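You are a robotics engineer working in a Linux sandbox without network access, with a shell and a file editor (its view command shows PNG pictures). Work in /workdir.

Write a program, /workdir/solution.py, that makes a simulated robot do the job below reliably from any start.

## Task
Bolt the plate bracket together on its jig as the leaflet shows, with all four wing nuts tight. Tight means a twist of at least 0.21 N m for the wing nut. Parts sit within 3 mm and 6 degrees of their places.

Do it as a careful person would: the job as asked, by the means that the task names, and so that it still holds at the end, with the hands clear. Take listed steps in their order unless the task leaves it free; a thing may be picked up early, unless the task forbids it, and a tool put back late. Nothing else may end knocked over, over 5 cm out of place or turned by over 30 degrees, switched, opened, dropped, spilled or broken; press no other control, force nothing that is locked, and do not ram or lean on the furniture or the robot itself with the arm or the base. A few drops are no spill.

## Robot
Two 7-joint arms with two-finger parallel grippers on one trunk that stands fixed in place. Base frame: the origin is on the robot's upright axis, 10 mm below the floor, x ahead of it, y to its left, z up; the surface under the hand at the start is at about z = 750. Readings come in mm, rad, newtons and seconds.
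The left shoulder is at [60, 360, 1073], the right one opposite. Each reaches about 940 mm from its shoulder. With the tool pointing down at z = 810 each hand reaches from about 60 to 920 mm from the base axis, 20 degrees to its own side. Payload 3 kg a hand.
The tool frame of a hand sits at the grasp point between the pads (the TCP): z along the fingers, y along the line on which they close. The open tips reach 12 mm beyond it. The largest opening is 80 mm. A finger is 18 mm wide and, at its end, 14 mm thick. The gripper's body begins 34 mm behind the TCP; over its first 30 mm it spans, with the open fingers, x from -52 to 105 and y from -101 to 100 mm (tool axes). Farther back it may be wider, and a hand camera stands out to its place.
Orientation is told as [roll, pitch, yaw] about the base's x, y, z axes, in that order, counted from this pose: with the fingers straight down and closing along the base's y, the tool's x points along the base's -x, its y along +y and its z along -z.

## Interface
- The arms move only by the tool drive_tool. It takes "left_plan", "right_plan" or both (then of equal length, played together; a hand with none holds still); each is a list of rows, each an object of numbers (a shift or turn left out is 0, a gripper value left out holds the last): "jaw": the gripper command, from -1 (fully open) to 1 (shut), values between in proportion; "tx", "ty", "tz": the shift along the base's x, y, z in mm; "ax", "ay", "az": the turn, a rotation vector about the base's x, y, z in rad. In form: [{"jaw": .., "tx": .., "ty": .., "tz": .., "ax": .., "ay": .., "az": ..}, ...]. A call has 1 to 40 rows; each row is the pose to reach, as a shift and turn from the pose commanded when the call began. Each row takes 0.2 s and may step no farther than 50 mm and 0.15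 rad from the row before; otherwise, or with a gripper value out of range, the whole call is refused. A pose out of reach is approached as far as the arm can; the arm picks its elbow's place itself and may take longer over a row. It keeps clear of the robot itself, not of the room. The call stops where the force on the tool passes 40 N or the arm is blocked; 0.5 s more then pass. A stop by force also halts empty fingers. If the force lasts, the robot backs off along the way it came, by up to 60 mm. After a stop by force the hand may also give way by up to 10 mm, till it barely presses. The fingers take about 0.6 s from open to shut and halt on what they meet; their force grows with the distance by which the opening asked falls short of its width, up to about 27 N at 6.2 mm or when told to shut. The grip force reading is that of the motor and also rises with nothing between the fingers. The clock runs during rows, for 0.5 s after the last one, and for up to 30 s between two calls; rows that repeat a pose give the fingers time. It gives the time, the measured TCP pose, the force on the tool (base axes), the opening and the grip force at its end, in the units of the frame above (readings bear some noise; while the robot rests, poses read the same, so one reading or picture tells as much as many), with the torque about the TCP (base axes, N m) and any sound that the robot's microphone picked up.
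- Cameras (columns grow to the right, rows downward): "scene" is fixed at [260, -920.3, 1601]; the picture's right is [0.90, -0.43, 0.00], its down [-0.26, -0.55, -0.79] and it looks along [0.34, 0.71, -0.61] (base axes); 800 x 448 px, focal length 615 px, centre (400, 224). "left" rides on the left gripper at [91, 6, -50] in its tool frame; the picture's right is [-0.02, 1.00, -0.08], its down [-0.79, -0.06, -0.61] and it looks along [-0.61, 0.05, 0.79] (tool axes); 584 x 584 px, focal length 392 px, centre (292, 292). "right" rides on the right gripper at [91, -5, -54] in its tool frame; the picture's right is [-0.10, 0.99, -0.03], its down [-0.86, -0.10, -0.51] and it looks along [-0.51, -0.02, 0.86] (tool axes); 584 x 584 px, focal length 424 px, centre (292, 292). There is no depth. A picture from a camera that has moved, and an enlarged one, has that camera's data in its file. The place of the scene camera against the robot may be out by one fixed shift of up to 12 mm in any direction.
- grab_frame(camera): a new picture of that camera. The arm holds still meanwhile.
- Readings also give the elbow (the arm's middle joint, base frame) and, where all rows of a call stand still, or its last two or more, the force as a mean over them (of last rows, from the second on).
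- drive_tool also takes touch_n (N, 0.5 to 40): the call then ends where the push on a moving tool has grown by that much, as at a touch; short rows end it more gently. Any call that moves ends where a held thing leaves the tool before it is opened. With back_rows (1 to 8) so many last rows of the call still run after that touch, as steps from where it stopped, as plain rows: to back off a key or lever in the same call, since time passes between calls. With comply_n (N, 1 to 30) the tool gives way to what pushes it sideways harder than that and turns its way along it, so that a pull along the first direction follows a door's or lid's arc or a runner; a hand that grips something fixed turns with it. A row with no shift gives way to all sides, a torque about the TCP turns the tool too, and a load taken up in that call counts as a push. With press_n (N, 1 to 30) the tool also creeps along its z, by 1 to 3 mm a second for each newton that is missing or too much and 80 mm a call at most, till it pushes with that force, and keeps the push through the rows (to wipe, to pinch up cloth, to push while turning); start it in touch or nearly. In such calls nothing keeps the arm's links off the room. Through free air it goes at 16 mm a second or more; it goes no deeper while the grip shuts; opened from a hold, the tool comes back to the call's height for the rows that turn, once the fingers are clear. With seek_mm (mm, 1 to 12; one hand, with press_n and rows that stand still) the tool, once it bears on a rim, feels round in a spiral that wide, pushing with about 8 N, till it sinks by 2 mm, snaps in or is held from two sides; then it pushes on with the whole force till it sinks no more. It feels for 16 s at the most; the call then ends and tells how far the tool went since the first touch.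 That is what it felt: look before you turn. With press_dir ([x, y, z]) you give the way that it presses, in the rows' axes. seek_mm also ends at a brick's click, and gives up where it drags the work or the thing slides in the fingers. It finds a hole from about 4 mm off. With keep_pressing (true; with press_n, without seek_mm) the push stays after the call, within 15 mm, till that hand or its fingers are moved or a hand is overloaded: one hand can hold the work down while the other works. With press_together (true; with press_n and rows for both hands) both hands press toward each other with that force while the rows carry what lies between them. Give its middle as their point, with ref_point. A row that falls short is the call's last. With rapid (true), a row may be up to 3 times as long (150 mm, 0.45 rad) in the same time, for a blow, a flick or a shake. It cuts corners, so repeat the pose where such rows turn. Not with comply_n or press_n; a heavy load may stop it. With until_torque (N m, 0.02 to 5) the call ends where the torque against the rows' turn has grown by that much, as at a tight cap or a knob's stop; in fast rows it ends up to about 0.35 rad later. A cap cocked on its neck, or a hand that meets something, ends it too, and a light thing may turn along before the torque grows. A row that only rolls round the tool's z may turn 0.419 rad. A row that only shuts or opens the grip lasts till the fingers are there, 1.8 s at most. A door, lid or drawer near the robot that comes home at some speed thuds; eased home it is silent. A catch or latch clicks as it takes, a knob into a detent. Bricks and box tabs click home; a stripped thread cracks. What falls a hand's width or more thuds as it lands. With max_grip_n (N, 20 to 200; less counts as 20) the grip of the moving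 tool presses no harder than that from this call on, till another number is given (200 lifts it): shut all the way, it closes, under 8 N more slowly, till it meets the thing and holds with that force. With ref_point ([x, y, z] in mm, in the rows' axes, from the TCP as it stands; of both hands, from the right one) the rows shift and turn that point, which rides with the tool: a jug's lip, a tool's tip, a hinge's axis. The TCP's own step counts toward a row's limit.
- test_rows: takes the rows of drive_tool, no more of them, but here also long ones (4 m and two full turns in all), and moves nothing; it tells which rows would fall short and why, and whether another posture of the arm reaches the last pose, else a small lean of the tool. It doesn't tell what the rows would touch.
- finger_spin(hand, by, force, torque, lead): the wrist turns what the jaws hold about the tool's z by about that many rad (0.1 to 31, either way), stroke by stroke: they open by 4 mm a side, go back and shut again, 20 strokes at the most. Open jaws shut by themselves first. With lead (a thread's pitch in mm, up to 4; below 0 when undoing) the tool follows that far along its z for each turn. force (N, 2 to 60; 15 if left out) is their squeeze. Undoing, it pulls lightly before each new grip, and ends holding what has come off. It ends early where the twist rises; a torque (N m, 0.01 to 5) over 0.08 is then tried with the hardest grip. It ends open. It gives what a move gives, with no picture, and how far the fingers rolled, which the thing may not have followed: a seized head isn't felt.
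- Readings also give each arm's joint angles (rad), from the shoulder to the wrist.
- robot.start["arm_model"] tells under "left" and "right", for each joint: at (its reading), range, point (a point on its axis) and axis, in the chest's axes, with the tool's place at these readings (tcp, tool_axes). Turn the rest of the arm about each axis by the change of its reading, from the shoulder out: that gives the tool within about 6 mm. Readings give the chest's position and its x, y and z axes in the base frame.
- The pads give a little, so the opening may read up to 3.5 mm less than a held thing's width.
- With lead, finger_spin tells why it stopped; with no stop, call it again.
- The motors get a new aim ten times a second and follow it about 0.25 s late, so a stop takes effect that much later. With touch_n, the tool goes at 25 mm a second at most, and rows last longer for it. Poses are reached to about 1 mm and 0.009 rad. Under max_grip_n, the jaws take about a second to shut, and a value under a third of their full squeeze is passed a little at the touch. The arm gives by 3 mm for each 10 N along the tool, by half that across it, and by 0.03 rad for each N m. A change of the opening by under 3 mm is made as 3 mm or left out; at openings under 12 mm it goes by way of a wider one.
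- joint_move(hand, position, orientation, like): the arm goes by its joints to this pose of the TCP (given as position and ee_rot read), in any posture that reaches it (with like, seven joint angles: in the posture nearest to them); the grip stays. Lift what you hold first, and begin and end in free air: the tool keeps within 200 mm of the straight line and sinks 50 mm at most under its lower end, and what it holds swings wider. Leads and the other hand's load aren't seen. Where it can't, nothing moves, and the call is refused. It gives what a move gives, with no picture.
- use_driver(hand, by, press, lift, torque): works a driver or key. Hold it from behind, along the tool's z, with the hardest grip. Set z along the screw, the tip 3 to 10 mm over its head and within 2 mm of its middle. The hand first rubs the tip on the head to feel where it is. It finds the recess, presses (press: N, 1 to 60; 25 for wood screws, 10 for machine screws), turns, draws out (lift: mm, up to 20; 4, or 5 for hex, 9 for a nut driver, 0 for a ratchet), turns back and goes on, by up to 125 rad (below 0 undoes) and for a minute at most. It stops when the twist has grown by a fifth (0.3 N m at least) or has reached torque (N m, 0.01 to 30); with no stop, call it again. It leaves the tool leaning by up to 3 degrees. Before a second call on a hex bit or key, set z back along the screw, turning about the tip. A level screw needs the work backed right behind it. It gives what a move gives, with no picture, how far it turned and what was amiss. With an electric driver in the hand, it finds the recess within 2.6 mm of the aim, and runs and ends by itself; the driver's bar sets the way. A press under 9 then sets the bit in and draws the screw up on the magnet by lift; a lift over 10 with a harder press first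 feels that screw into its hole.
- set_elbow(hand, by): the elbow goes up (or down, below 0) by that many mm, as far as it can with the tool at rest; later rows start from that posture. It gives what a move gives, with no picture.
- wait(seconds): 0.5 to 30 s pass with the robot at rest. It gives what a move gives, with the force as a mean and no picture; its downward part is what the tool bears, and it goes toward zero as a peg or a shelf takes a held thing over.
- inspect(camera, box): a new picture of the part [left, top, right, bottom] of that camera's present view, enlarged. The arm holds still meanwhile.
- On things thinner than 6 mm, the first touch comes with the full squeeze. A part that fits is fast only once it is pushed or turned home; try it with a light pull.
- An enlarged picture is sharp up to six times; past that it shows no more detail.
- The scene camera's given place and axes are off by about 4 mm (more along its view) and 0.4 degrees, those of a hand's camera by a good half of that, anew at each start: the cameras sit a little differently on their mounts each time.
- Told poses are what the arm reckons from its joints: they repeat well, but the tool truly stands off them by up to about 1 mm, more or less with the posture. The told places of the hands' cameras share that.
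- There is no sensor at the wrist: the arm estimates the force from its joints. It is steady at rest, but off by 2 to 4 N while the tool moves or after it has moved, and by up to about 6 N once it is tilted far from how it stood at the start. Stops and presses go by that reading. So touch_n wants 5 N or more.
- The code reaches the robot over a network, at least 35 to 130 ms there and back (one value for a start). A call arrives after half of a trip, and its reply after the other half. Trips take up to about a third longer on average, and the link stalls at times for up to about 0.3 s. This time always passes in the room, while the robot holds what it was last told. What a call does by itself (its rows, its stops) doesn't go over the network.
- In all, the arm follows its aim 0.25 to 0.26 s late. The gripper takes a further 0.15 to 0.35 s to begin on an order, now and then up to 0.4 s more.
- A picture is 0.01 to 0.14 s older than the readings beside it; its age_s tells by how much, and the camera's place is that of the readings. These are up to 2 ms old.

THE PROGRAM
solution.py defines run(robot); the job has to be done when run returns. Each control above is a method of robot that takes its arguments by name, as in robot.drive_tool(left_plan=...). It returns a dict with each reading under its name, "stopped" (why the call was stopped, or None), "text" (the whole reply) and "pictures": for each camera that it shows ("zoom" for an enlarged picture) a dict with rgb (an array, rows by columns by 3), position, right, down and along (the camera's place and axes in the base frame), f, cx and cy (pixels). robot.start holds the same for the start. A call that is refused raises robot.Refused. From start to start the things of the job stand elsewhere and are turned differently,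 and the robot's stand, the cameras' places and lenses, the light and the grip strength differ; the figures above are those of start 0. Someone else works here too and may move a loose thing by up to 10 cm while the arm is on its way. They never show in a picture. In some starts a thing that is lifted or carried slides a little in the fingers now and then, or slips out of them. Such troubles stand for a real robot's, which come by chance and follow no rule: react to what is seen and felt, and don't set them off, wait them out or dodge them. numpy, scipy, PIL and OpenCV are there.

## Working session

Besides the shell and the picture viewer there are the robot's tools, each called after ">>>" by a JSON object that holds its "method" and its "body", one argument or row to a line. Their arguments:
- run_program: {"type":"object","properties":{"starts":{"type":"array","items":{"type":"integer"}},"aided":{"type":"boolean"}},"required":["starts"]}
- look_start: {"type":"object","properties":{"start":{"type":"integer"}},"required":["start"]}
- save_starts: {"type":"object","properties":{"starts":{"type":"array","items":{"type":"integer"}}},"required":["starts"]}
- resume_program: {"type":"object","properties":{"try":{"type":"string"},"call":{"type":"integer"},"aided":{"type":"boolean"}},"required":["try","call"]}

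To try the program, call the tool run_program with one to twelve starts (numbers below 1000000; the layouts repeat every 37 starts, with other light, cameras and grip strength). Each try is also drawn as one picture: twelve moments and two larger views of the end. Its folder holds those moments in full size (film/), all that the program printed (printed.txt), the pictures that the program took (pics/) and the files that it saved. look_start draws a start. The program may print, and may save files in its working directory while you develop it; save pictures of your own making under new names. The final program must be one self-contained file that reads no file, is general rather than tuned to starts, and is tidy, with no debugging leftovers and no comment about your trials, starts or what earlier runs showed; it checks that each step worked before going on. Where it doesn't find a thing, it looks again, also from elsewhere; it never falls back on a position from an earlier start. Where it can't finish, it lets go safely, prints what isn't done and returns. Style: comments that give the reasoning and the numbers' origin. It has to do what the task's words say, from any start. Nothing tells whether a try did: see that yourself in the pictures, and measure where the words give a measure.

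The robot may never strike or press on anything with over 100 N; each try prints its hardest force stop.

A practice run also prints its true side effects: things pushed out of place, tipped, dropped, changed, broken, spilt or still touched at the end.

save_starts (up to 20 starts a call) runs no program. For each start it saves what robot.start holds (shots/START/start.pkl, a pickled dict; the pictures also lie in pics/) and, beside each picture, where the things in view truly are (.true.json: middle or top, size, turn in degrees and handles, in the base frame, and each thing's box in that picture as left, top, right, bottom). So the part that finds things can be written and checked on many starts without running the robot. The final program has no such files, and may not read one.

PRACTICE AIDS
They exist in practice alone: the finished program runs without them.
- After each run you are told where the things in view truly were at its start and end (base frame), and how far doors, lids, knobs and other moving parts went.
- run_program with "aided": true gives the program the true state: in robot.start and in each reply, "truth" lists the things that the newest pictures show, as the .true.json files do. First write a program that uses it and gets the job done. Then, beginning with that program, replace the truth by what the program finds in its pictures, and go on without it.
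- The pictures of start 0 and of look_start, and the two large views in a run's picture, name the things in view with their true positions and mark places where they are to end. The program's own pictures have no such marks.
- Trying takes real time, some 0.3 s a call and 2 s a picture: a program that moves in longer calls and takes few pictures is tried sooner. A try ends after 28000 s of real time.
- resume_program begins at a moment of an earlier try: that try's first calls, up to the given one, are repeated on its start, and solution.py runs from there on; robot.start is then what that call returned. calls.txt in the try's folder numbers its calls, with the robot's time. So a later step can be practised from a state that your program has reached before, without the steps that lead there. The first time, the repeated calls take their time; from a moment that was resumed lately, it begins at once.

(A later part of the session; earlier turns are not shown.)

>>> {"method": "run_program", "body": {
  "starts": [75,76,77,78,81,82,86,87,88,89,90,91]
}}

```text
start 75: the program ran to its end; ended at 993 s after 446 calls; force stops 0; side effects: none; picture: runs/028_start75/film.png
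truly, at the start (base frame, mm): slim bracket plate middle [587.0, 198.0, 760.0], turned -92.0 degrees; grey felt liner middle [689.0, 399.0, 761.0], turned 161.0 degrees; slim bracket plate middle [693.0, 500.0, 760.0], turned 173.0 degrees; long bolt middle [824.0, -182.0, 755.0], turned -91.0 degrees; white spacer middle [530.0, 236.0, 752.0], turned -180.0 degrees; wide washer middle [632.0, 26.0, 755.0], turned 78.0 degrees; long bolt middle [600.0, -16.0, 764.0], turned -114.0 degrees; white spacer middle [565.0, -34.0, 752.0], turned 57.0 degrees; wide washer middle [630.0, -31.0, 755.0], turned -107.0 degrees; long bolt middle [510.0, -123.0, 764.0], turned -156.0 degrees; white spacer middle [553.0, -105.0, 752.0], turned -73.0 degrees; wide washer middle [628.0, -89.0, 755.0], turned -111.0 degrees; long bolt middle [632.0, -177.0, 764.0], turned -11.0 degrees; white spacer middle [526.0, -34.0, 752.0], turned 159.0 degrees; wide washer middle [627.0, -147.0, 755.0], turned 69.0 degrees; wing nut middle [510.0, 64.0, 751.0], turned -5.0 degrees
truly, at the end (base frame, mm): slim bracket plate middle [723.0, 195.0, 768.0], turned -91.0 degrees; grey felt liner middle [723.0, 194.0, 772.0], turned 88.0 degrees; slim bracket plate middle [675.0, 222.0, 762.0], turned 88.0 degrees; white spacer middle [720.0, 105.0, 782.0], turned 179.0 degrees; wide washer middle [632.0, 26.0, 755.0], turned 78.0 degrees; long bolt middle [719.0, 104.0, 782.0], turned -152.0 degrees; white spacer middle [721.0, 165.0, 782.0], turned 73.0 degrees; wide washer middle [630.0, -31.0, 755.0], turned -107.0 degrees; white spacer middle [725.0, 285.0, 782.0], turned -39.0 degrees; wide washer middle [628.0, -89.0, 755.0], turned -111.0 degrees; white spacer middle [723.0, 225.0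, 782.0], turned -167.0 degrees; wide washer middle [627.0, -147.0, 755.0], turned 69.0 degrees; wing nut middle [512.0, 63.0, 751.0], turned -5.0 degrees; wing nut middle [794.0, 167.0, 751.0], turned 111.0 degrees; wing nut middle [508.0, 116.0, 751.0], turned -79.0 degrees; wing nut middle [503.0, -22.0, 751.0], turned 24.0 degrees
[444] Not finished: too many tries have failed. Parts still to fit: {'plate': 1, 'washer': 4, 'wing nut': 4}. Wing nuts tight: 0 of 4.
[446] fitted 10 real 1494

start 76: the program ran to its end; ended at 1642 s after 808 calls; force stops 0; side effects: none; picture: runs/028_start76/film.png
truly, at the start (base frame, mm): slim bracket plate middle [630.0, 230.0, 771.0], turned 95.0 degrees; grey felt liner middle [710.0, 442.0, 772.0], turned 166.0 degrees; slim bracket plate middle [696.0, 554.0, 771.0], turned 4.0 degrees; long bolt middle [589.0, 175.0, 775.0], turned -56.0 degrees; white spacer middle [534.0, 143.0, 755.0], turned -84.0 degrees; wide washer middle [701.0, 69.0, 766.0], turned -88.0 degrees; long bolt middle [853.0, 356.0, 775.0], turned -22.0 degrees; white spacer middle [829.0, -151.0, 755.0], turned -168.0 degrees; wide washer middle [707.0, 10.0, 766.0], turned -69.0 degrees; long bolt middle [597.0, -98.0, 775.0], turned 161.0 degrees; white spacer middle [640.0, -79.0, 763.0], turned 35.0 degrees; wide washer middle [714.0, -47.0, 766.0], turned 112.0 degrees; long bolt middle [850.0, 160.0, 775.0], turned -136.0 degrees; white spacer middle [641.0, -157.0, 763.0], turned 166.0 degrees; wide washer middle [720.0, -104.0, 766.0], turned 110.0 degrees; wing nut middle [770.0, 20.0, 762.0], turned -120.0 degrees
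truly, at the end (base frame, mm): slim bracket plate middle [768.0, 246.0, 802.0], turned 96.0 degrees; grey felt liner middle [767.0, 247.0, 783.0], turned 96.0 degrees; slim bracket plate middle [767.0, 246.0, 779.0], turned -84.0 degrees; long bolt middle [777.0, 157.0, 793.0], turned -89.0 degrees; white spacer middle [764.0, 276.0, 793.0], turned 164.0 degrees; wide washer middle [777.0, 157.0, 805.0], turned -71.0 degrees; long bolt middle [764.0, 277.0, 793.0], turned -30.0 degrees; wide washer middle [764.0, 277.0, 805.0], turned 42.0 degrees; long bolt middle [757.0, 336.0, 793.0], turned -151.0 degrees; wide washer middle [758.0, 336.0, 805.0], turned 157.0 degrees; wing nut middle [764.0, 277.0, 819.0], turned -84.0 degrees; wing nut middle [757.0, 336.0, 819.0], turned -78.0 degrees; wing nut middle [777.0, 157.0, 819.0], turned -90.0 degrees; mailer left front ear middle [692.0, -687.0, 748.0], turned to -0.0 degrees (shut 90.0, open 0.0); label middle [791.0, -470.0, 821.0], turned -84.0 degrees; mailer left inner wall middle [769.0, -599.0, 748.0], turned to 0.0 degrees (shut 90.0, open 0.0)
truly, parts that move: mailer left front ear turns from 90 (shut) to 0 (open) degrees: -0 at the start, -0 to -0 on the way, -0 at the end; mailer left inner wall turns from 90 (shut) to 0 (open) degrees: 0 at the start, 0 to 0 on the way, 0 at the end
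[806] The bracket is bolted together, with all four wing nuts tight.
[808] fitted 19 real 2334

start 77: the program ran to its end; ended at 1440 s after 746 calls; force stops 0; side effects: none; picture: runs/028_start77/film.png
truly, at the start (base frame, mm): slim bracket plate middle [576.0, 227.0, 770.0], turned 86.0 degrees; grey felt liner middle [680.0, 421.0, 771.0], turned 163.0 degrees; slim bracket plate middle [694.0, 535.0, 770.0], turned 180.0 degrees; long bolt middle [682.0, 21.0, 774.0], turned -166.0 degrees; white spacer middle [620.0, -153.0, 763.0], turned 156.0 degrees; wide washer middle [614.0, 54.0, 766.0], turned -105.0 degrees; long bolt middle [460.0, -48.0, 765.0], turned -123.0 degrees; white spacer middle [780.0, 119.0, 763.0], turned 177.0 degrees; wide washer middle [611.0, -4.0, 766.0], turned 90.0 degrees; long bolt middle [671.0, 60.0, 774.0], turned -172.0 degrees; white spacer middle [629.0, 243.0, 763.0], turned -98.0 degrees; wide washer middle [606.0, -61.0, 766.0], turned -96.0 degrees; long bolt middle [811.0, 157.0, 774.0], turned -69.0 degrees; white spacer middle [546.0, 4.0, 763.0], turned -55.0 degrees; wide washer middle [603.0, -119.0, 766.0], turned -101.0 degrees; wing nut middle [709.0, 2.0, 761.0], turned 109.0 degrees
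truly, at the end (base frame, mm): slim bracket plate middle [711.0, 219.0, 802.0], turned 86.0 degrees; grey felt liner middle [711.0, 219.0, 782.0], turned 86.0 degrees; slim bracket plate middle [711.0, 219.0, 778.0], turned 86.0 degrees; long bolt middle [709.0, 188.0, 792.0], turned 140.0 degrees; wide washer middle [705.0, 129.0, 804.0], turned -92.0 degrees; white spacer middle [712.0, 249.0, 793.0], turned -168.0 degrees; wide washer middle [717.0, 309.0, 804.0], turned 108.0 degrees; long bolt middle [705.0, 128.0, 792.0], turned 140.0 degrees; white spacer middle [704.0, 129.0, 793.0], turned -106.0 degrees; long bolt middle [717.0, 308.0, 792.0], turned -101.0 degrees; wing nut middle [713.0, 248.0, 818.0], turned -86.0 degrees; wing nut middle [717.0, 308.0, 818.0], turned 100.0 degrees; label middle [609.0, -492.0, 821.0], turned -94.0 degrees; mailer left front ear middle [473.0, -688.0, 747.0], turned to -0.0 degrees (shut 90.0, open 0.0); mailer left inner wall middle [565.0, -615.0, 747.0], turned to 0.0 degrees (shut 90.0, open 0.0); mailer left wall top middle [562.0, -649.0, 747.0], turned to 0.0 degrees (shut 90.0, open 0.0)
truly, parts that move: mailer left front ear turns from 90 (shut) to 0 (open) degrees: -0 at the start, -0 to -0 on the way, -0 at the end; mailer left inner wall turns from 90 (shut) to 0 (open) degrees: 0 at the start, 0 to 0 on the way, 0 at the end; mailer left wall top turns from 90 (shut) to 0 (open) degrees: 0 at the start, 0 to 0 on the way, 0 at the end
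[744] The bracket is bolted together, with all four wing nuts tight.
[746] fitted 19 real 2172

start 78: the program did not end by itself; ended at 154 s after 70 calls; force stops 0; side effects: none; picture: runs/028_start78/film.png
truly, at the start (base frame, mm): slim bracket plate middle [602.0, 305.0, 765.0], turned 97.0 degrees; grey felt liner middle [672.0, 513.0, 766.0], turned -6.0 degrees; slim bracket plate middle [660.0, 620.0, 765.0], turned -1.0 degrees; long bolt middle [618.0, 444.0, 769.0], turned 38.0 degrees; white spacer middle [543.0, 385.0, 757.0], turned -150.0 degrees; wide washer middle [672.0, 142.0, 760.0], turned -103.0 degrees; long bolt middle [728.0, 142.0, 769.0], turned 109.0 degrees; white spacer middle [570.0, -83.0, 757.0], turned -39.0 degrees; wide washer middle [680.0, 85.0, 760.0], turned 96.0 degrees; long bolt middle [790.0, 64.0, 769.0], turned 166.0 degrees; white spacer middle [841.0, 142.0, 757.0], turned 80.0 degrees; wide washer middle [687.0, 27.0, 760.0], turned 105.0 degrees; long bolt middle [863.0, 215.0, 760.0], turned -46.0 degrees; white spacer middle [677.0, -89.0, 748.0], turned -28.0 degrees; wide washer middle [694.0, -31.0, 760.0], turned -107.0 degrees; wing nut middle [801.0, 5.0, 756.0], turned 80.0 degrees
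truly, at the end (base frame, mm): slim bracket plate middle [602.0, 305.0, 765.0], turned 97.0 degrees; grey felt liner middle [672.0, 513.0, 766.0], turned -6.0 degrees; slim bracket plate middle [660.0, 620.0, 765.0], turned -1.0 degrees; long bolt middle [618.0, 444.0, 769.0], turned 38.0 degrees; white spacer middle [543.0, 385.0, 757.0], turned -150.0 degrees; wide washer middle [672.0, 142.0, 760.0], turned -103.0 degrees; long bolt middle [728.0, 142.0, 769.0], turned 109.0 degrees; white spacer middle [570.0, -83.0, 757.0], turned -39.0 degrees; wide washer middle [680.0, 85.0, 760.0], turned 96.0 degrees; long bolt middle [790.0, 64.0, 769.0], turned 166.0 degrees; white spacer middle [841.0, 142.0, 757.0], turned 80.0 degrees; wide washer middle [687.0, 27.0, 760.0], turned 105.0 degrees; long bolt middle [863.0, 215.0, 760.0], turned -46.0 degrees; white spacer middle [677.0, -89.0, 748.0], turned -28.0 degrees; wide washer middle [694.0, -31.0, 760.0], turned -107.0 degrees; wing nut middle [801.0, 5.0, 756.0], turned 80.0 degrees

start 81: the program ran to its end; ended at 889 s after 413 calls; force stops 0; side effects: none; picture: runs/028_start81/film.png
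truly, at the start (base frame, mm): slim bracket plate middle [662.0, 197.0, 763.0], turned 93.0 degrees; grey felt liner middle [755.0, 397.0, 764.0], turned 157.0 degrees; slim bracket plate middle [762.0, 509.0, 763.0], turned -20.0 degrees; long bolt middle [809.0, -124.0, 767.0], turned 91.0 degrees; white spacer middle [636.0, 22.0, 755.0], turned -73.0 degrees; wide washer middle [717.0, 28.0, 758.0], turned -77.0 degrees; long bolt middle [670.0, -22.0, 767.0], turned -54.0 degrees; white spacer middle [889.0, -108.0, 755.0], turned 101.0 degrees; wide washer middle [717.0, -30.0, 758.0], turned 98.0 degrees; long bolt middle [806.0, -14.0, 767.0], turned 127.0 degrees; white spacer middle [685.0, -171.0, 755.0], turned 26.0 degrees; wide washer middle [718.0, -88.0, 758.0], turned 103.0 degrees; long bolt middle [732.0, -199.0, 758.0], turned -148.0 degrees; white spacer middle [874.0, -166.0, 755.0], turned 121.0 degrees; wide washer middle [718.0, -146.0, 758.0], turned 104.0 degrees; wing nut middle [623.0, -97.0, 754.0], turned -164.0 degrees
truly, at the end (base frame, mm): slim bracket plate middle [800.0, 200.0, 771.0], turned 90.0 degrees; grey felt liner middle [800.0, 199.0, 775.0], turned 90.0 degrees; slim bracket plate middle [742.0, 223.0, 756.0], turned -90.0 degrees; long bolt middle [800.0, 289.0, 785.0], turned 91.0 degrees; white spacer middle [802.0, 109.0, 785.0], turned -49.0 degrees; wide washer middle [717.0, 28.0, 758.0], turned -77.0 degrees; long bolt middle [801.0, 109.0, 785.0], turned 33.0 degrees; white spacer middle [800.0, 289.0, 785.0], turned 121.0 degrees; wide washer middle [717.0, -30.0, 758.0], turned 98.0 degrees; long bolt middle [801.0, 169.0, 785.0], turned 93.0 degrees; white spacer middle [801.0, 169.0, 785.0], turned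 45.0 degrees; wide washer middle [718.0, -88.0, 758.0], turned 103.0 degrees; long bolt middle [800.0, 229.0, 785.0], turned -90.0 degrees; white spacer middle [801.0, 229.0, 785.0], turned 138.0 degrees; wide washer middle [718.0, -146.0, 758.0], turned 104.0 degrees; wing nut middle [625.0, -97.0, 754.0], turned -164.0 degrees
[411] Not finished: too many tries have failed. Parts still to fit: {'plate': 1, 'washer': 4, 'wing nut': 4}. Wing nuts tight: 0 of 4.
[413] fitted 10 real 1333

start 82: the program ran to its end; ended at 2156 s after 926 calls; force stops 1, the hardest at 40 N; side effects: none; picture: runs/028_start82/film.png
truly, at the start (base frame, mm): slim bracket plate middle [520.0, 70.0, 764.0], turned -96.0 degrees; grey felt liner middle [640.0, 263.0, 765.0], turned 5.0 degrees; slim bracket plate middle [647.0, 366.0, 764.0], turned 12.0 degrees; long bolt middle [748.0, -147.0, 759.0], turned -170.0 degrees; white spacer middle [439.0, 63.0, 756.0], turned -133.0 degrees; wide washer middle [552.0, -105.0, 759.0], turned 98.0 degrees; long bolt middle [622.0, -250.0, 768.0], turned 86.0 degrees; white spacer middle [398.0, -275.0, 756.0], turned 162.0 degrees; wide washer middle [546.0, -162.0, 759.0], turned -112.0 degrees; long bolt middle [550.0, -310.0, 768.0], turned 52.0 degrees; white spacer middle [379.0, -188.0, 747.0], turned -105.0 degrees; wide washer middle [540.0, -221.0, 759.0], turned -107.0 degrees; long bolt middle [544.0, -333.0, 759.0], turned -116.0 degrees; white spacer middle [470.0, -83.0, 756.0], turned 77.0 degrees; wide washer middle [534.0, -277.0, 759.0], turned -87.0 degrees; wing nut middle [404.0, -116.0, 746.0], turned 33.0 degrees
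truly, at the end (base frame, mm): slim bracket plate middle [656.0, 55.0, 772.0], turned -96.0 degrees; grey felt liner middle [656.0, 55.0, 776.0], turned -96.0 degrees; slim bracket plate middle [656.0, 55.0, 795.0], turned -96.0 degrees; long bolt middle [666.0, 145.0, 786.0], turned 85.0 degrees; white spacer middle [646.0, -35.0, 786.0], turned -144.0 degrees; wide washer middle [646.0, -35.0, 798.0], turned -98.0 degrees; wide washer middle [653.0, 25.0, 798.0], turned -106.0 degrees; wide washer middle [659.0, 85.0, 798.0], turned -74.0 degrees; wing nut middle [399.0, -127.0, 745.0], turned 64.0 degrees; wing nut middle [647.0, -34.0, 812.0], turned -111.0 degrees; wing nut middle [659.0, 85.0, 812.0], turned -102.0 degrees; wing nut middle [653.0, 25.0, 812.0], turned 74.0 degrees; label middle [524.0, -650.0, 814.0], turned -96.0 degrees; label feeder middle [565.0, -654.0, 777.0], turned -96.0 degrees; mailer left inner wall middle [544.0, -803.0, 741.0], turned to 0.0 degrees (shut 90.0, open 0.0); mailer left front ear middle [434.0, -845.0, 741.0], turned to -0.0 degrees (shut 90.0, open 0.0)
truly, parts that move: mailer left inner wall turns from 90 (shut) to 0 (open) degrees: 0 at the start, 0 to 0 on the way, 0 at the end; mailer left front ear turns from 90 (shut) to 0 (open) degrees: -0 at the start, -0 to -0 on the way, -0 at the end
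[923] Not finished: too many tries have failed. Parts still to fit: {'wing nut': 1}. Wing nuts tight: 0 of 4.
[926] fitted 18 real 2786

start 86: the program ran to its end; ended at 1189 s after 524 calls; force stops 0; side effects: none; picture: runs/028_start86/film.png
truly, at the start (base frame, mm): slim bracket plate middle [499.0, 268.0, 759.0], turned -84.0 degrees; grey felt liner middle [570.0, 477.0, 760.0], turned -17.0 degrees; slim bracket plate middle [567.0, 585.0, 759.0], turned -173.0 degrees; white spacer middle [700.0, 87.0, 752.0], turned 61.0 degrees; wide washer middle [565.0, 104.0, 755.0], turned -88.0 degrees; long bolt middle [656.0, -81.0, 763.0], turned -150.0 degrees; white spacer middle [688.0, 40.0, 752.0], turned -120.0 degrees; wide washer middle [571.0, 46.0, 755.0], turned -96.0 degrees; long bolt middle [714.0, 267.0, 763.0], turned 139.0 degrees; white spacer middle [730.0, 23.0, 752.0], turned 71.0 degrees; wide washer middle [576.0, -11.0, 755.0], turned 90.0 degrees; long bolt middle [624.0, -36.0, 763.0], turned -4.0 degrees; white spacer middle [746.0, -87.0, 752.0], turned 135.0 degrees; wide washer middle [582.0, -69.0, 755.0], turned -100.0 degrees; wing nut middle [523.0, -109.0, 750.0], turned -48.0 degrees; wing nut middle [403.0, 261.0, 742.0], turned 40.0 degrees
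truly, at the end (base frame, mm): slim bracket plate middle [584.0, 278.0, 754.0], turned -84.0 degrees; grey felt liner middle [633.0, 280.0, 771.0], turned -84.0 degrees; slim bracket plate middle [633.0, 281.0, 767.0], turned 96.0 degrees; long bolt middle [624.0, 371.0, 781.0], turned 155.0 degrees; white spacer middle [642.0, 192.0, 782.0], turned 65.0 degrees; wide washer middle [565.0, 104.0, 755.0], turned -88.0 degrees; long bolt middle [630.0, 311.0, 781.0], turned -144.0 degrees; white spacer middle [635.0, 251.0, 782.0], turned -98.0 degrees; wide washer middle [571.0, 46.0, 755.0], turned -96.0 degrees; long bolt middle [642.0, 192.0, 781.0], turned 95.0 degrees; white spacer middle [629.0, 311.0, 782.0], turned 93.0 degrees; wide washer middle [576.0, -11.0, 755.0], turned 90.0 degrees; long bolt middle [636.0, 252.0, 781.0], turned -25.0 degrees; white spacer middle [624.0, 371.0, 782.0], turned 171.0 degrees; wide washer middle [582.0, -69.0, 755.0], turned -100.0 degrees; wing nut middle [524.0, -110.0, 750.0], turned -47.0 degrees
[522] Not finished: too many tries have failed. Parts still to fit: {'plate': 1, 'washer': 4, 'wing nut': 4}. Wing nuts tight: 0 of 4.
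[524] fitted 10 real 1638

start 87: the program ran to its end; ended at 1024 s after 475 calls; force stops 0; side effects: none; picture: runs/028_start87/film.png
truly, at the start (base frame, mm): slim bracket plate middle [501.0, 158.0, 772.0], turned 89.0 degrees; grey felt liner middle [594.0, 355.0, 773.0], turned 172.0 degrees; slim bracket plate middle [604.0, 464.0, 772.0], turned -162.0 degrees; long bolt middle [760.0, -148.0, 751.0], turned -140.0 degrees; white spacer middle [414.0, -191.0, 764.0], turned 4.0 degrees; wide washer middle [549.0, -12.0, 767.0], turned 85.0 degrees; long bolt middle [717.0, 22.0, 776.0], turned 108.0 degrees; white spacer middle [485.0, -34.0, 764.0], turned 124.0 degrees; wide washer middle [548.0, -70.0, 767.0], turned -90.0 degrees; long bolt middle [670.0, 10.0, 776.0], turned 51.0 degrees; white spacer middle [736.0, -219.0, 764.0], turned -25.0 degrees; wide washer middle [547.0, -128.0, 767.0], turned -101.0 degrees; long bolt middle [579.0, 1.0, 776.0], turned 79.0 degrees; white spacer middle [399.0, -111.0, 755.0], turned -145.0 degrees; wide washer middle [547.0, -186.0, 767.0], turned 91.0 degrees; wing nut middle [736.0, 101.0, 763.0], turned 135.0 degrees
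truly, at the end (base frame, mm): slim bracket plate middle [635.0, 157.0, 780.0], turned 89.0 degrees; grey felt liner middle [635.0, 156.0, 784.0], turned -91.0 degrees; slim bracket plate middle [636.0, 310.0, 770.0], turned 144.0 degrees; long bolt middle [637.0, 246.0, 794.0], turned -91.0 degrees; white spacer middle [635.0, 187.0, 794.0], turned 43.0 degrees; wide washer middle [549.0, -12.0, 767.0], turned 85.0 degrees; long bolt middle [635.0, 127.0, 794.0], turned 89.0 degrees; white spacer middle [634.0, 67.0, 794.0], turned 120.0 degrees; wide washer middle [548.0, -70.0, 767.0], turned -90.0 degrees; long bolt middle [634.0, 67.0, 794.0], turned 29.0 degrees; white spacer middle [634.0, 127.0, 794.0], turned -1.0 degrees; wide washer middle [547.0, -128.0, 767.0], turned -101.0 degrees; long bolt middle [636.0, 186.0, 794.0], turned 29.0 degrees; white spacer middle [636.0, 247.0, 794.0], turned -106.0 degrees; wide washer middle [547.0, -186.0, 767.0], turned 91.0 degrees; wing nut middle [737.0, 99.0, 762.0], turned 136.0 degrees
[473] Not finished: too many tries have failed. Parts still to fit: {'plate': 1, 'washer': 4, 'wing nut': 4}. Wing nuts tight: 0 of 4.
[475] fitted 10 real 1469

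start 88: the program ran to its end; ended at 2359 s after 1088 calls; force stops 2, the hardest at 42 N; side effects: none; picture: runs/028_start88/film.png
truly, at the start (base frame, mm): slim bracket plate middle [524.0, 26.0, 767.0], turned -96.0 degrees; grey felt liner middle [639.0, 216.0, 768.0], turned 164.0 degrees; slim bracket plate middle [658.0, 319.0, 767.0], turned -28.0 degrees; long bolt middle [583.0, -123.0, 771.0], turned -116.0 degrees; white spacer middle [724.0, -216.0, 759.0], turned 5.0 degrees; wide washer middle [554.0, -148.0, 762.0], turned -68.0 degrees; long bolt middle [749.0, 11.0, 771.0], turned -62.0 degrees; white spacer middle [583.0, 7.0, 759.0], turned -47.0 degrees; wide washer middle [546.0, -206.0, 762.0], turned 91.0 degrees; long bolt middle [437.0, -288.0, 771.0], turned 22.0 degrees; white spacer middle [501.0, -97.0, 759.0], turned 92.0 degrees; wide washer middle [540.0, -264.0, 762.0], turned -114.0 degrees; long bolt middle [692.0, -396.0, 762.0], turned 151.0 degrees; white spacer middle [748.0, -47.0, 759.0], turned 49.0 degrees; wide washer middle [533.0, -321.0, 762.0], turned -116.0 degrees; wing nut middle [537.0, 179.0, 758.0], turned -126.0 degrees
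truly, at the end (base frame, mm): slim bracket plate middle [689.0, -124.0, 760.0], turned -174.0 degrees; grey felt liner middle [690.0, -126.0, 764.0], turned 6.0 degrees; slim bracket plate middle [691.0, -139.0, 782.0], turned -174.0 degrees; long bolt middle [692.0, 110.0, 771.0], turned 59.0 degrees; white spacer middle [720.0, -130.0, 774.0], turned -65.0 degrees; wide washer middle [721.0, -136.0, 784.0], turned -103.0 degrees; long bolt middle [600.0, -140.0, 770.0], turned 148.0 degrees; white spacer middle [601.0, -143.0, 774.0], turned -125.0 degrees; wide washer middle [602.0, -150.0, 784.0], turned 17.0 degrees; white spacer middle [661.0, -136.0, 774.0], turned 19.0 degrees; white spacer middle [568.0, 69.0, 760.0], turned -48.0 degrees; wide washer middle [683.0, 126.0, 762.0], turned 14.0 degrees; wing nut middle [662.0, -148.0, 792.0], turned 168.0 degrees; wing nut middle [602.0, -154.0, 792.0], turned 139.0 degrees; wing nut middle [721.0, -141.0, 792.0], turned 110.0 degrees; wing nut middle [416.0, -79.0, 749.0], turned -120.0 degrees
[1085] Not finished: too many tries have failed. Parts still to fit: {'wing nut': 4}. Wing nuts tight: 0 of 4.
[1088] fitted 15 real 3202

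start 89: the program ran to its end; ended at 2236 s after 1081 calls; force stops 0; side effects: none; picture: runs/028_start89/film.png
truly, at the start (base frame, mm): slim bracket plate middle [533.0, 43.0, 761.0], turned 85.0 degrees; grey felt liner middle [652.0, 235.0, 762.0], turned -179.0 degrees; slim bracket plate middle [656.0, 340.0, 761.0], turned -22.0 degrees; long bolt middle [499.0, -198.0, 765.0], turned 175.0 degrees; white spacer middle [613.0, -347.0, 753.0], turned 40.0 degrees; wide washer middle [568.0, -131.0, 756.0], turned -82.0 degrees; white spacer middle [730.0, -311.0, 753.0], turned -144.0 degrees; wide washer middle [562.0, -189.0, 756.0], turned -112.0 degrees; long bolt middle [521.0, -135.0, 765.0], turned -126.0 degrees; white spacer middle [758.0, -72.0, 753.0], turned -120.0 degrees; wide washer middle [557.0, -247.0, 756.0], turned 89.0 degrees; long bolt middle [509.0, -250.0, 765.0], turned -93.0 degrees; white spacer middle [422.0, -222.0, 753.0], turned 91.0 degrees; wide washer middle [551.0, -305.0, 756.0], turned 84.0 degrees; wing nut middle [446.0, -62.0, 752.0], turned 16.0 degrees; wing nut middle [774.0, -99.0, 745.0], turned -67.0 degrees
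truly, at the end (base frame, mm): slim bracket plate middle [671.0, 29.0, 769.0], turned 84.0 degrees; grey felt liner middle [671.0, 29.0, 773.0], turned 84.0 degrees; slim bracket plate middle [670.0, 29.0, 793.0], turned -96.0 degrees; long bolt middle [679.0, 119.0, 783.0], turned 16.0 degrees; white spacer middle [661.0, -61.0, 783.0], turned -112.0 degrees; wide washer middle [679.0, 118.0, 795.0], turned 99.0 degrees; wing nut middle [679.0, 119.0, 809.0], turned -97.0 degrees; wing nut middle [667.0, -1.0, 809.0], turned -135.0 degrees; wing nut middle [673.0, 59.0, 809.0], turned -131.0 degrees; wing nut middle [661.0, -61.0, 809.0], turned 39.0 degrees; label middle [544.0, -677.0, 812.0], turned -96.0 degrees; label feeder middle [584.0, -681.0, 774.0], turned -96.0 degrees; mailer left inner wall middle [496.0, -798.0, 738.0], turned to 0.0 degrees (shut 90.0, open 0.0); mailer left wall top middle [492.0, -833.0, 738.0], turned to 0.0 degrees (shut 90.0, open 0.0); mailer left front ear middle [402.0, -869.0, 738.0], turned to -0.0 degrees (shut 90.0, open 0.0); mailer left outer wall middle [489.0, -867.0, 738.0], turned to -0.0 degrees (shut 90.0, open 0.0)
truly, parts that move: mailer left inner wall turns from 90 (shut) to 0 (open) degrees: 0 at the start, 0 to 0 on the way, 0 at the end; mailer left wall top turns from 90 (shut) to 0 (open) degrees: 0 at the start, 0 to 0 on the way, 0 at the end; mailer left front ear turns from 90 (shut) to 0 (open) degrees: -0 at the start, -0 to -0 on the way, -0 at the end; mailer left outer wall turns from 90 (shut) to 0 (open) degrees: -0 at the start, -0 to -0 on the way, -0 at the end
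[1079] The bracket is bolted together, with all four wing nuts tight.
[1081] fitted 19 real 2693

start 90: the program ran to its end; ended at 782 s after 328 calls; force stops 0; side effects: none; picture: runs/028_start90/film.png
truly, at the start (base frame, mm): slim bracket plate middle [573.0, 159.0, 771.0], turned 88.0 degrees; grey felt liner middle [674.0, 359.0, 772.0], turned 173.0 degrees; slim bracket plate middle [681.0, 467.0, 771.0], turned -22.0 degrees; long bolt middle [712.0, -183.0, 775.0], turned -26.0 degrees; white spacer middle [562.0, 8.0, 764.0], turned -72.0 degrees; wide washer middle [617.0, -13.0, 766.0], turned -88.0 degrees; long bolt middle [774.0, -112.0, 775.0], turned 56.0 degrees; white spacer middle [789.0, -74.0, 764.0], turned -131.0 degrees; wide washer middle [616.0, -71.0, 766.0], turned 102.0 degrees; long bolt middle [683.0, -169.0, 775.0], turned 77.0 degrees; white spacer middle [735.0, 10.0, 764.0], turned 149.0 degrees; wide washer middle [613.0, -129.0, 766.0], turned -98.0 degrees; long bolt middle [491.0, -109.0, 775.0], turned 97.0 degrees; white spacer middle [782.0, 39.0, 764.0], turned -120.0 degrees; wide washer middle [611.0, -187.0, 766.0], turned -102.0 degrees; wing nut middle [496.0, 162.0, 762.0], turned 66.0 degrees
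truly, at the end (base frame, mm): slim bracket plate middle [708.0, 153.0, 779.0], turned 88.0 degrees; grey felt liner middle [667.0, 176.0, 774.0], turned 88.0 degrees; slim bracket plate middle [681.0, 467.0, 771.0], turned -22.0 degrees; long bolt middle [709.0, 184.0, 793.0], turned -33.0 degrees; white spacer middle [562.0, 8.0, 764.0], turned -72.0 degrees; wide washer middle [617.0, -13.0, 766.0], turned -88.0 degrees; long bolt middle [711.0, 244.0, 793.0], turned 28.0 degrees; white spacer middle [790.0, -74.0, 764.0], turned -131.0 degrees; wide washer middle [616.0, -71.0, 766.0], turned 102.0 degrees; long bolt middle [707.0, 124.0, 793.0], turned 28.0 degrees; white spacer middle [735.0, 10.0, 764.0], turned 149.0 degrees; long bolt middle [705.0, 64.0, 793.0], turned 89.0 degrees; white spacer middle [782.0, 39.0, 764.0], turned -120.0 degrees; wing nut middle [497.0, 163.0, 762.0], turned 66.0 degrees; wing nut middle [812.0, -47.0, 753.0], turned -82.0 degrees; wing nut middle [491.0, 39.0, 762.0], turned -15.0 degrees
[326] Not finished: too many tries have failed. Parts still to fit: {'liner': 1, 'spacer': 4, 'plate': 1, 'washer': 4, 'wing nut': 4}. Wing nuts tight: 0 of 4.
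[328] fitted 5 real 1275

start 91: the program ran to its end; ended at 1543 s after 727 calls; force stops 1, the hardest at 40 N; side effects: none; picture: runs/028_start91/film.png
truly, at the start (base frame, mm): slim bracket plate middle [601.0, 261.0, 758.0], turned 96.0 degrees; grey felt liner middle [674.0, 465.0, 759.0], turned 11.0 degrees; slim bracket plate middle [664.0, 575.0, 758.0], turned -163.0 degrees; long bolt middle [557.0, 72.0, 762.0], turned -170.0 degrees; white spacer middle [641.0, -110.0, 751.0], turned -3.0 degrees; wide washer middle [668.0, 97.0, 754.0], turned -73.0 degrees; long bolt middle [842.0, 159.0, 762.0], turned 79.0 degrees; white spacer middle [523.0, 189.0, 751.0], turned 173.0 degrees; wide washer middle [674.0, 40.0, 754.0], turned -90.0 degrees; long bolt middle [848.0, 291.0, 753.0], turned 16.0 degrees; white spacer middle [684.0, -119.0, 751.0], turned -150.0 degrees; wide washer middle [681.0, -18.0, 754.0], turned -90.0 degrees; long bolt middle [778.0, -21.0, 762.0], turned 130.0 degrees; white spacer middle [540.0, 130.0, 751.0], turned -107.0 degrees; wide washer middle [687.0, -75.0, 754.0], turned 98.0 degrees; wing nut middle [572.0, -31.0, 749.0], turned 25.0 degrees
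truly, at the end (base frame, mm): slim bracket plate middle [736.0, 275.0, 766.0], turned 96.0 degrees; grey felt liner middle [736.0, 275.0, 770.0], turned -84.0 degrees; slim bracket plate middle [668.0, 328.0, 751.0], turned 95.0 degrees; long bolt middle [745.0, 186.0, 780.0], turned 156.0 degrees; white spacer middle [732.0, 305.0, 781.0], turned 36.0 degrees; wide washer middle [668.0, 97.0, 754.0], turned -73.0 degrees; long bolt middle [726.0, 365.0, 780.0], turned -24.0 degrees; white spacer middle [745.0, 186.0, 781.0], turned -175.0 degrees; wide washer middle [674.0, 40.0, 754.0], turned -90.0 degrees; long bolt middle [732.0, 305.0, 780.0], turned 36.0 degrees; white spacer middle [726.0, 365.0, 781.0], turned -105.0 degrees; white spacer middle [739.0, 246.0, 781.0], turned -79.0 degrees; wing nut middle [725.0, 7.0, 749.0], turned 159.0 degrees; wing nut middle [871.0, 61.0, 741.0], turned -152.0 degrees; wing nut middle [847.0, -88.0, 749.0], turned -88.0 degrees; mailer left front ear middle [658.0, -658.0, 735.0], turned to -0.0 degrees (shut 90.0, open 0.0)
truly, parts that move: mailer left front ear turns from 90 (shut) to 0 (open) degrees: -0 at the start, -0 to -0 on the way, -0 at the end
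[724] Not finished: too many tries have failed. Parts still to fit: {'plate': 1, 'washer': 4, 'wing nut': 4}. Wing nuts tight: 0 of 4.
[727] fitted 10 real 1921
```

```bash
cd /workdir && ls && wc -l src/*.py && cat build.sh && cat src/extra.py 2>/dev/null || cat extra.py
```

```text
build.sh
dev.py
e1.py
e2.py
e3.py
e4.py
e5.py
e6.py
e7.py
e8.py
ed.py
extra.py
lg
lib0.py
m1.py
mont.py
ortho.py
p1.py
pics
runs
shots
solution.py
src
start0
t1.py
t10.py
t11.py
t12.py
t2.py
t3.py
t4.py
t5.py
t6.py
t7.py
t8.py
t9.py
tmp
tr
x0.py
x1.py
zdebug.py
   84 src/a_base.py
   89 src/b_shape.py
  153 src/c_kit.py
  292 src/d_view.py
  179 src/e_arm.py
  186 src/f_bench.py
  211 src/g_plan.py
  253 src/h_look.py
  249 src/i_job.py
  186 src/j_run.py
 1882 total
#!/bin/bash
# build.sh [final | TRY CALL] ; extra.py is appended to development builds
cd /workdir
if [ "$1" = final ]; then cat src/[a-y]_*.py > solution.py; else
cat src/[a-y]_*.py zdebug.py extra.py > solution.py
if [ -n "$1" ]; then python3 - $1 $2 >> solution.py <<'P'
import sys,pickle,zlib,base64
s=pickle.load(open(f'/workdir/runs/{sys.argv[1]}/states.pkl','rb'))[0][int(sys.argv[2])];s['call']=int(sys.argv[2])
print('D.state=%r'%base64.b64encode(zlib.compress(pickle.dumps(s))))
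P
fi; fi
python3 -c "import solution" && wc -l solution.py
D.stop=lambda j,k,s: D.sim>3000
D.drop={'bolt':.3,'plate':.4,'liner':.4,'spacer':.3,'washer':.3,'wing nut':.2}
Fitter.stroke=lambda *a:True
```

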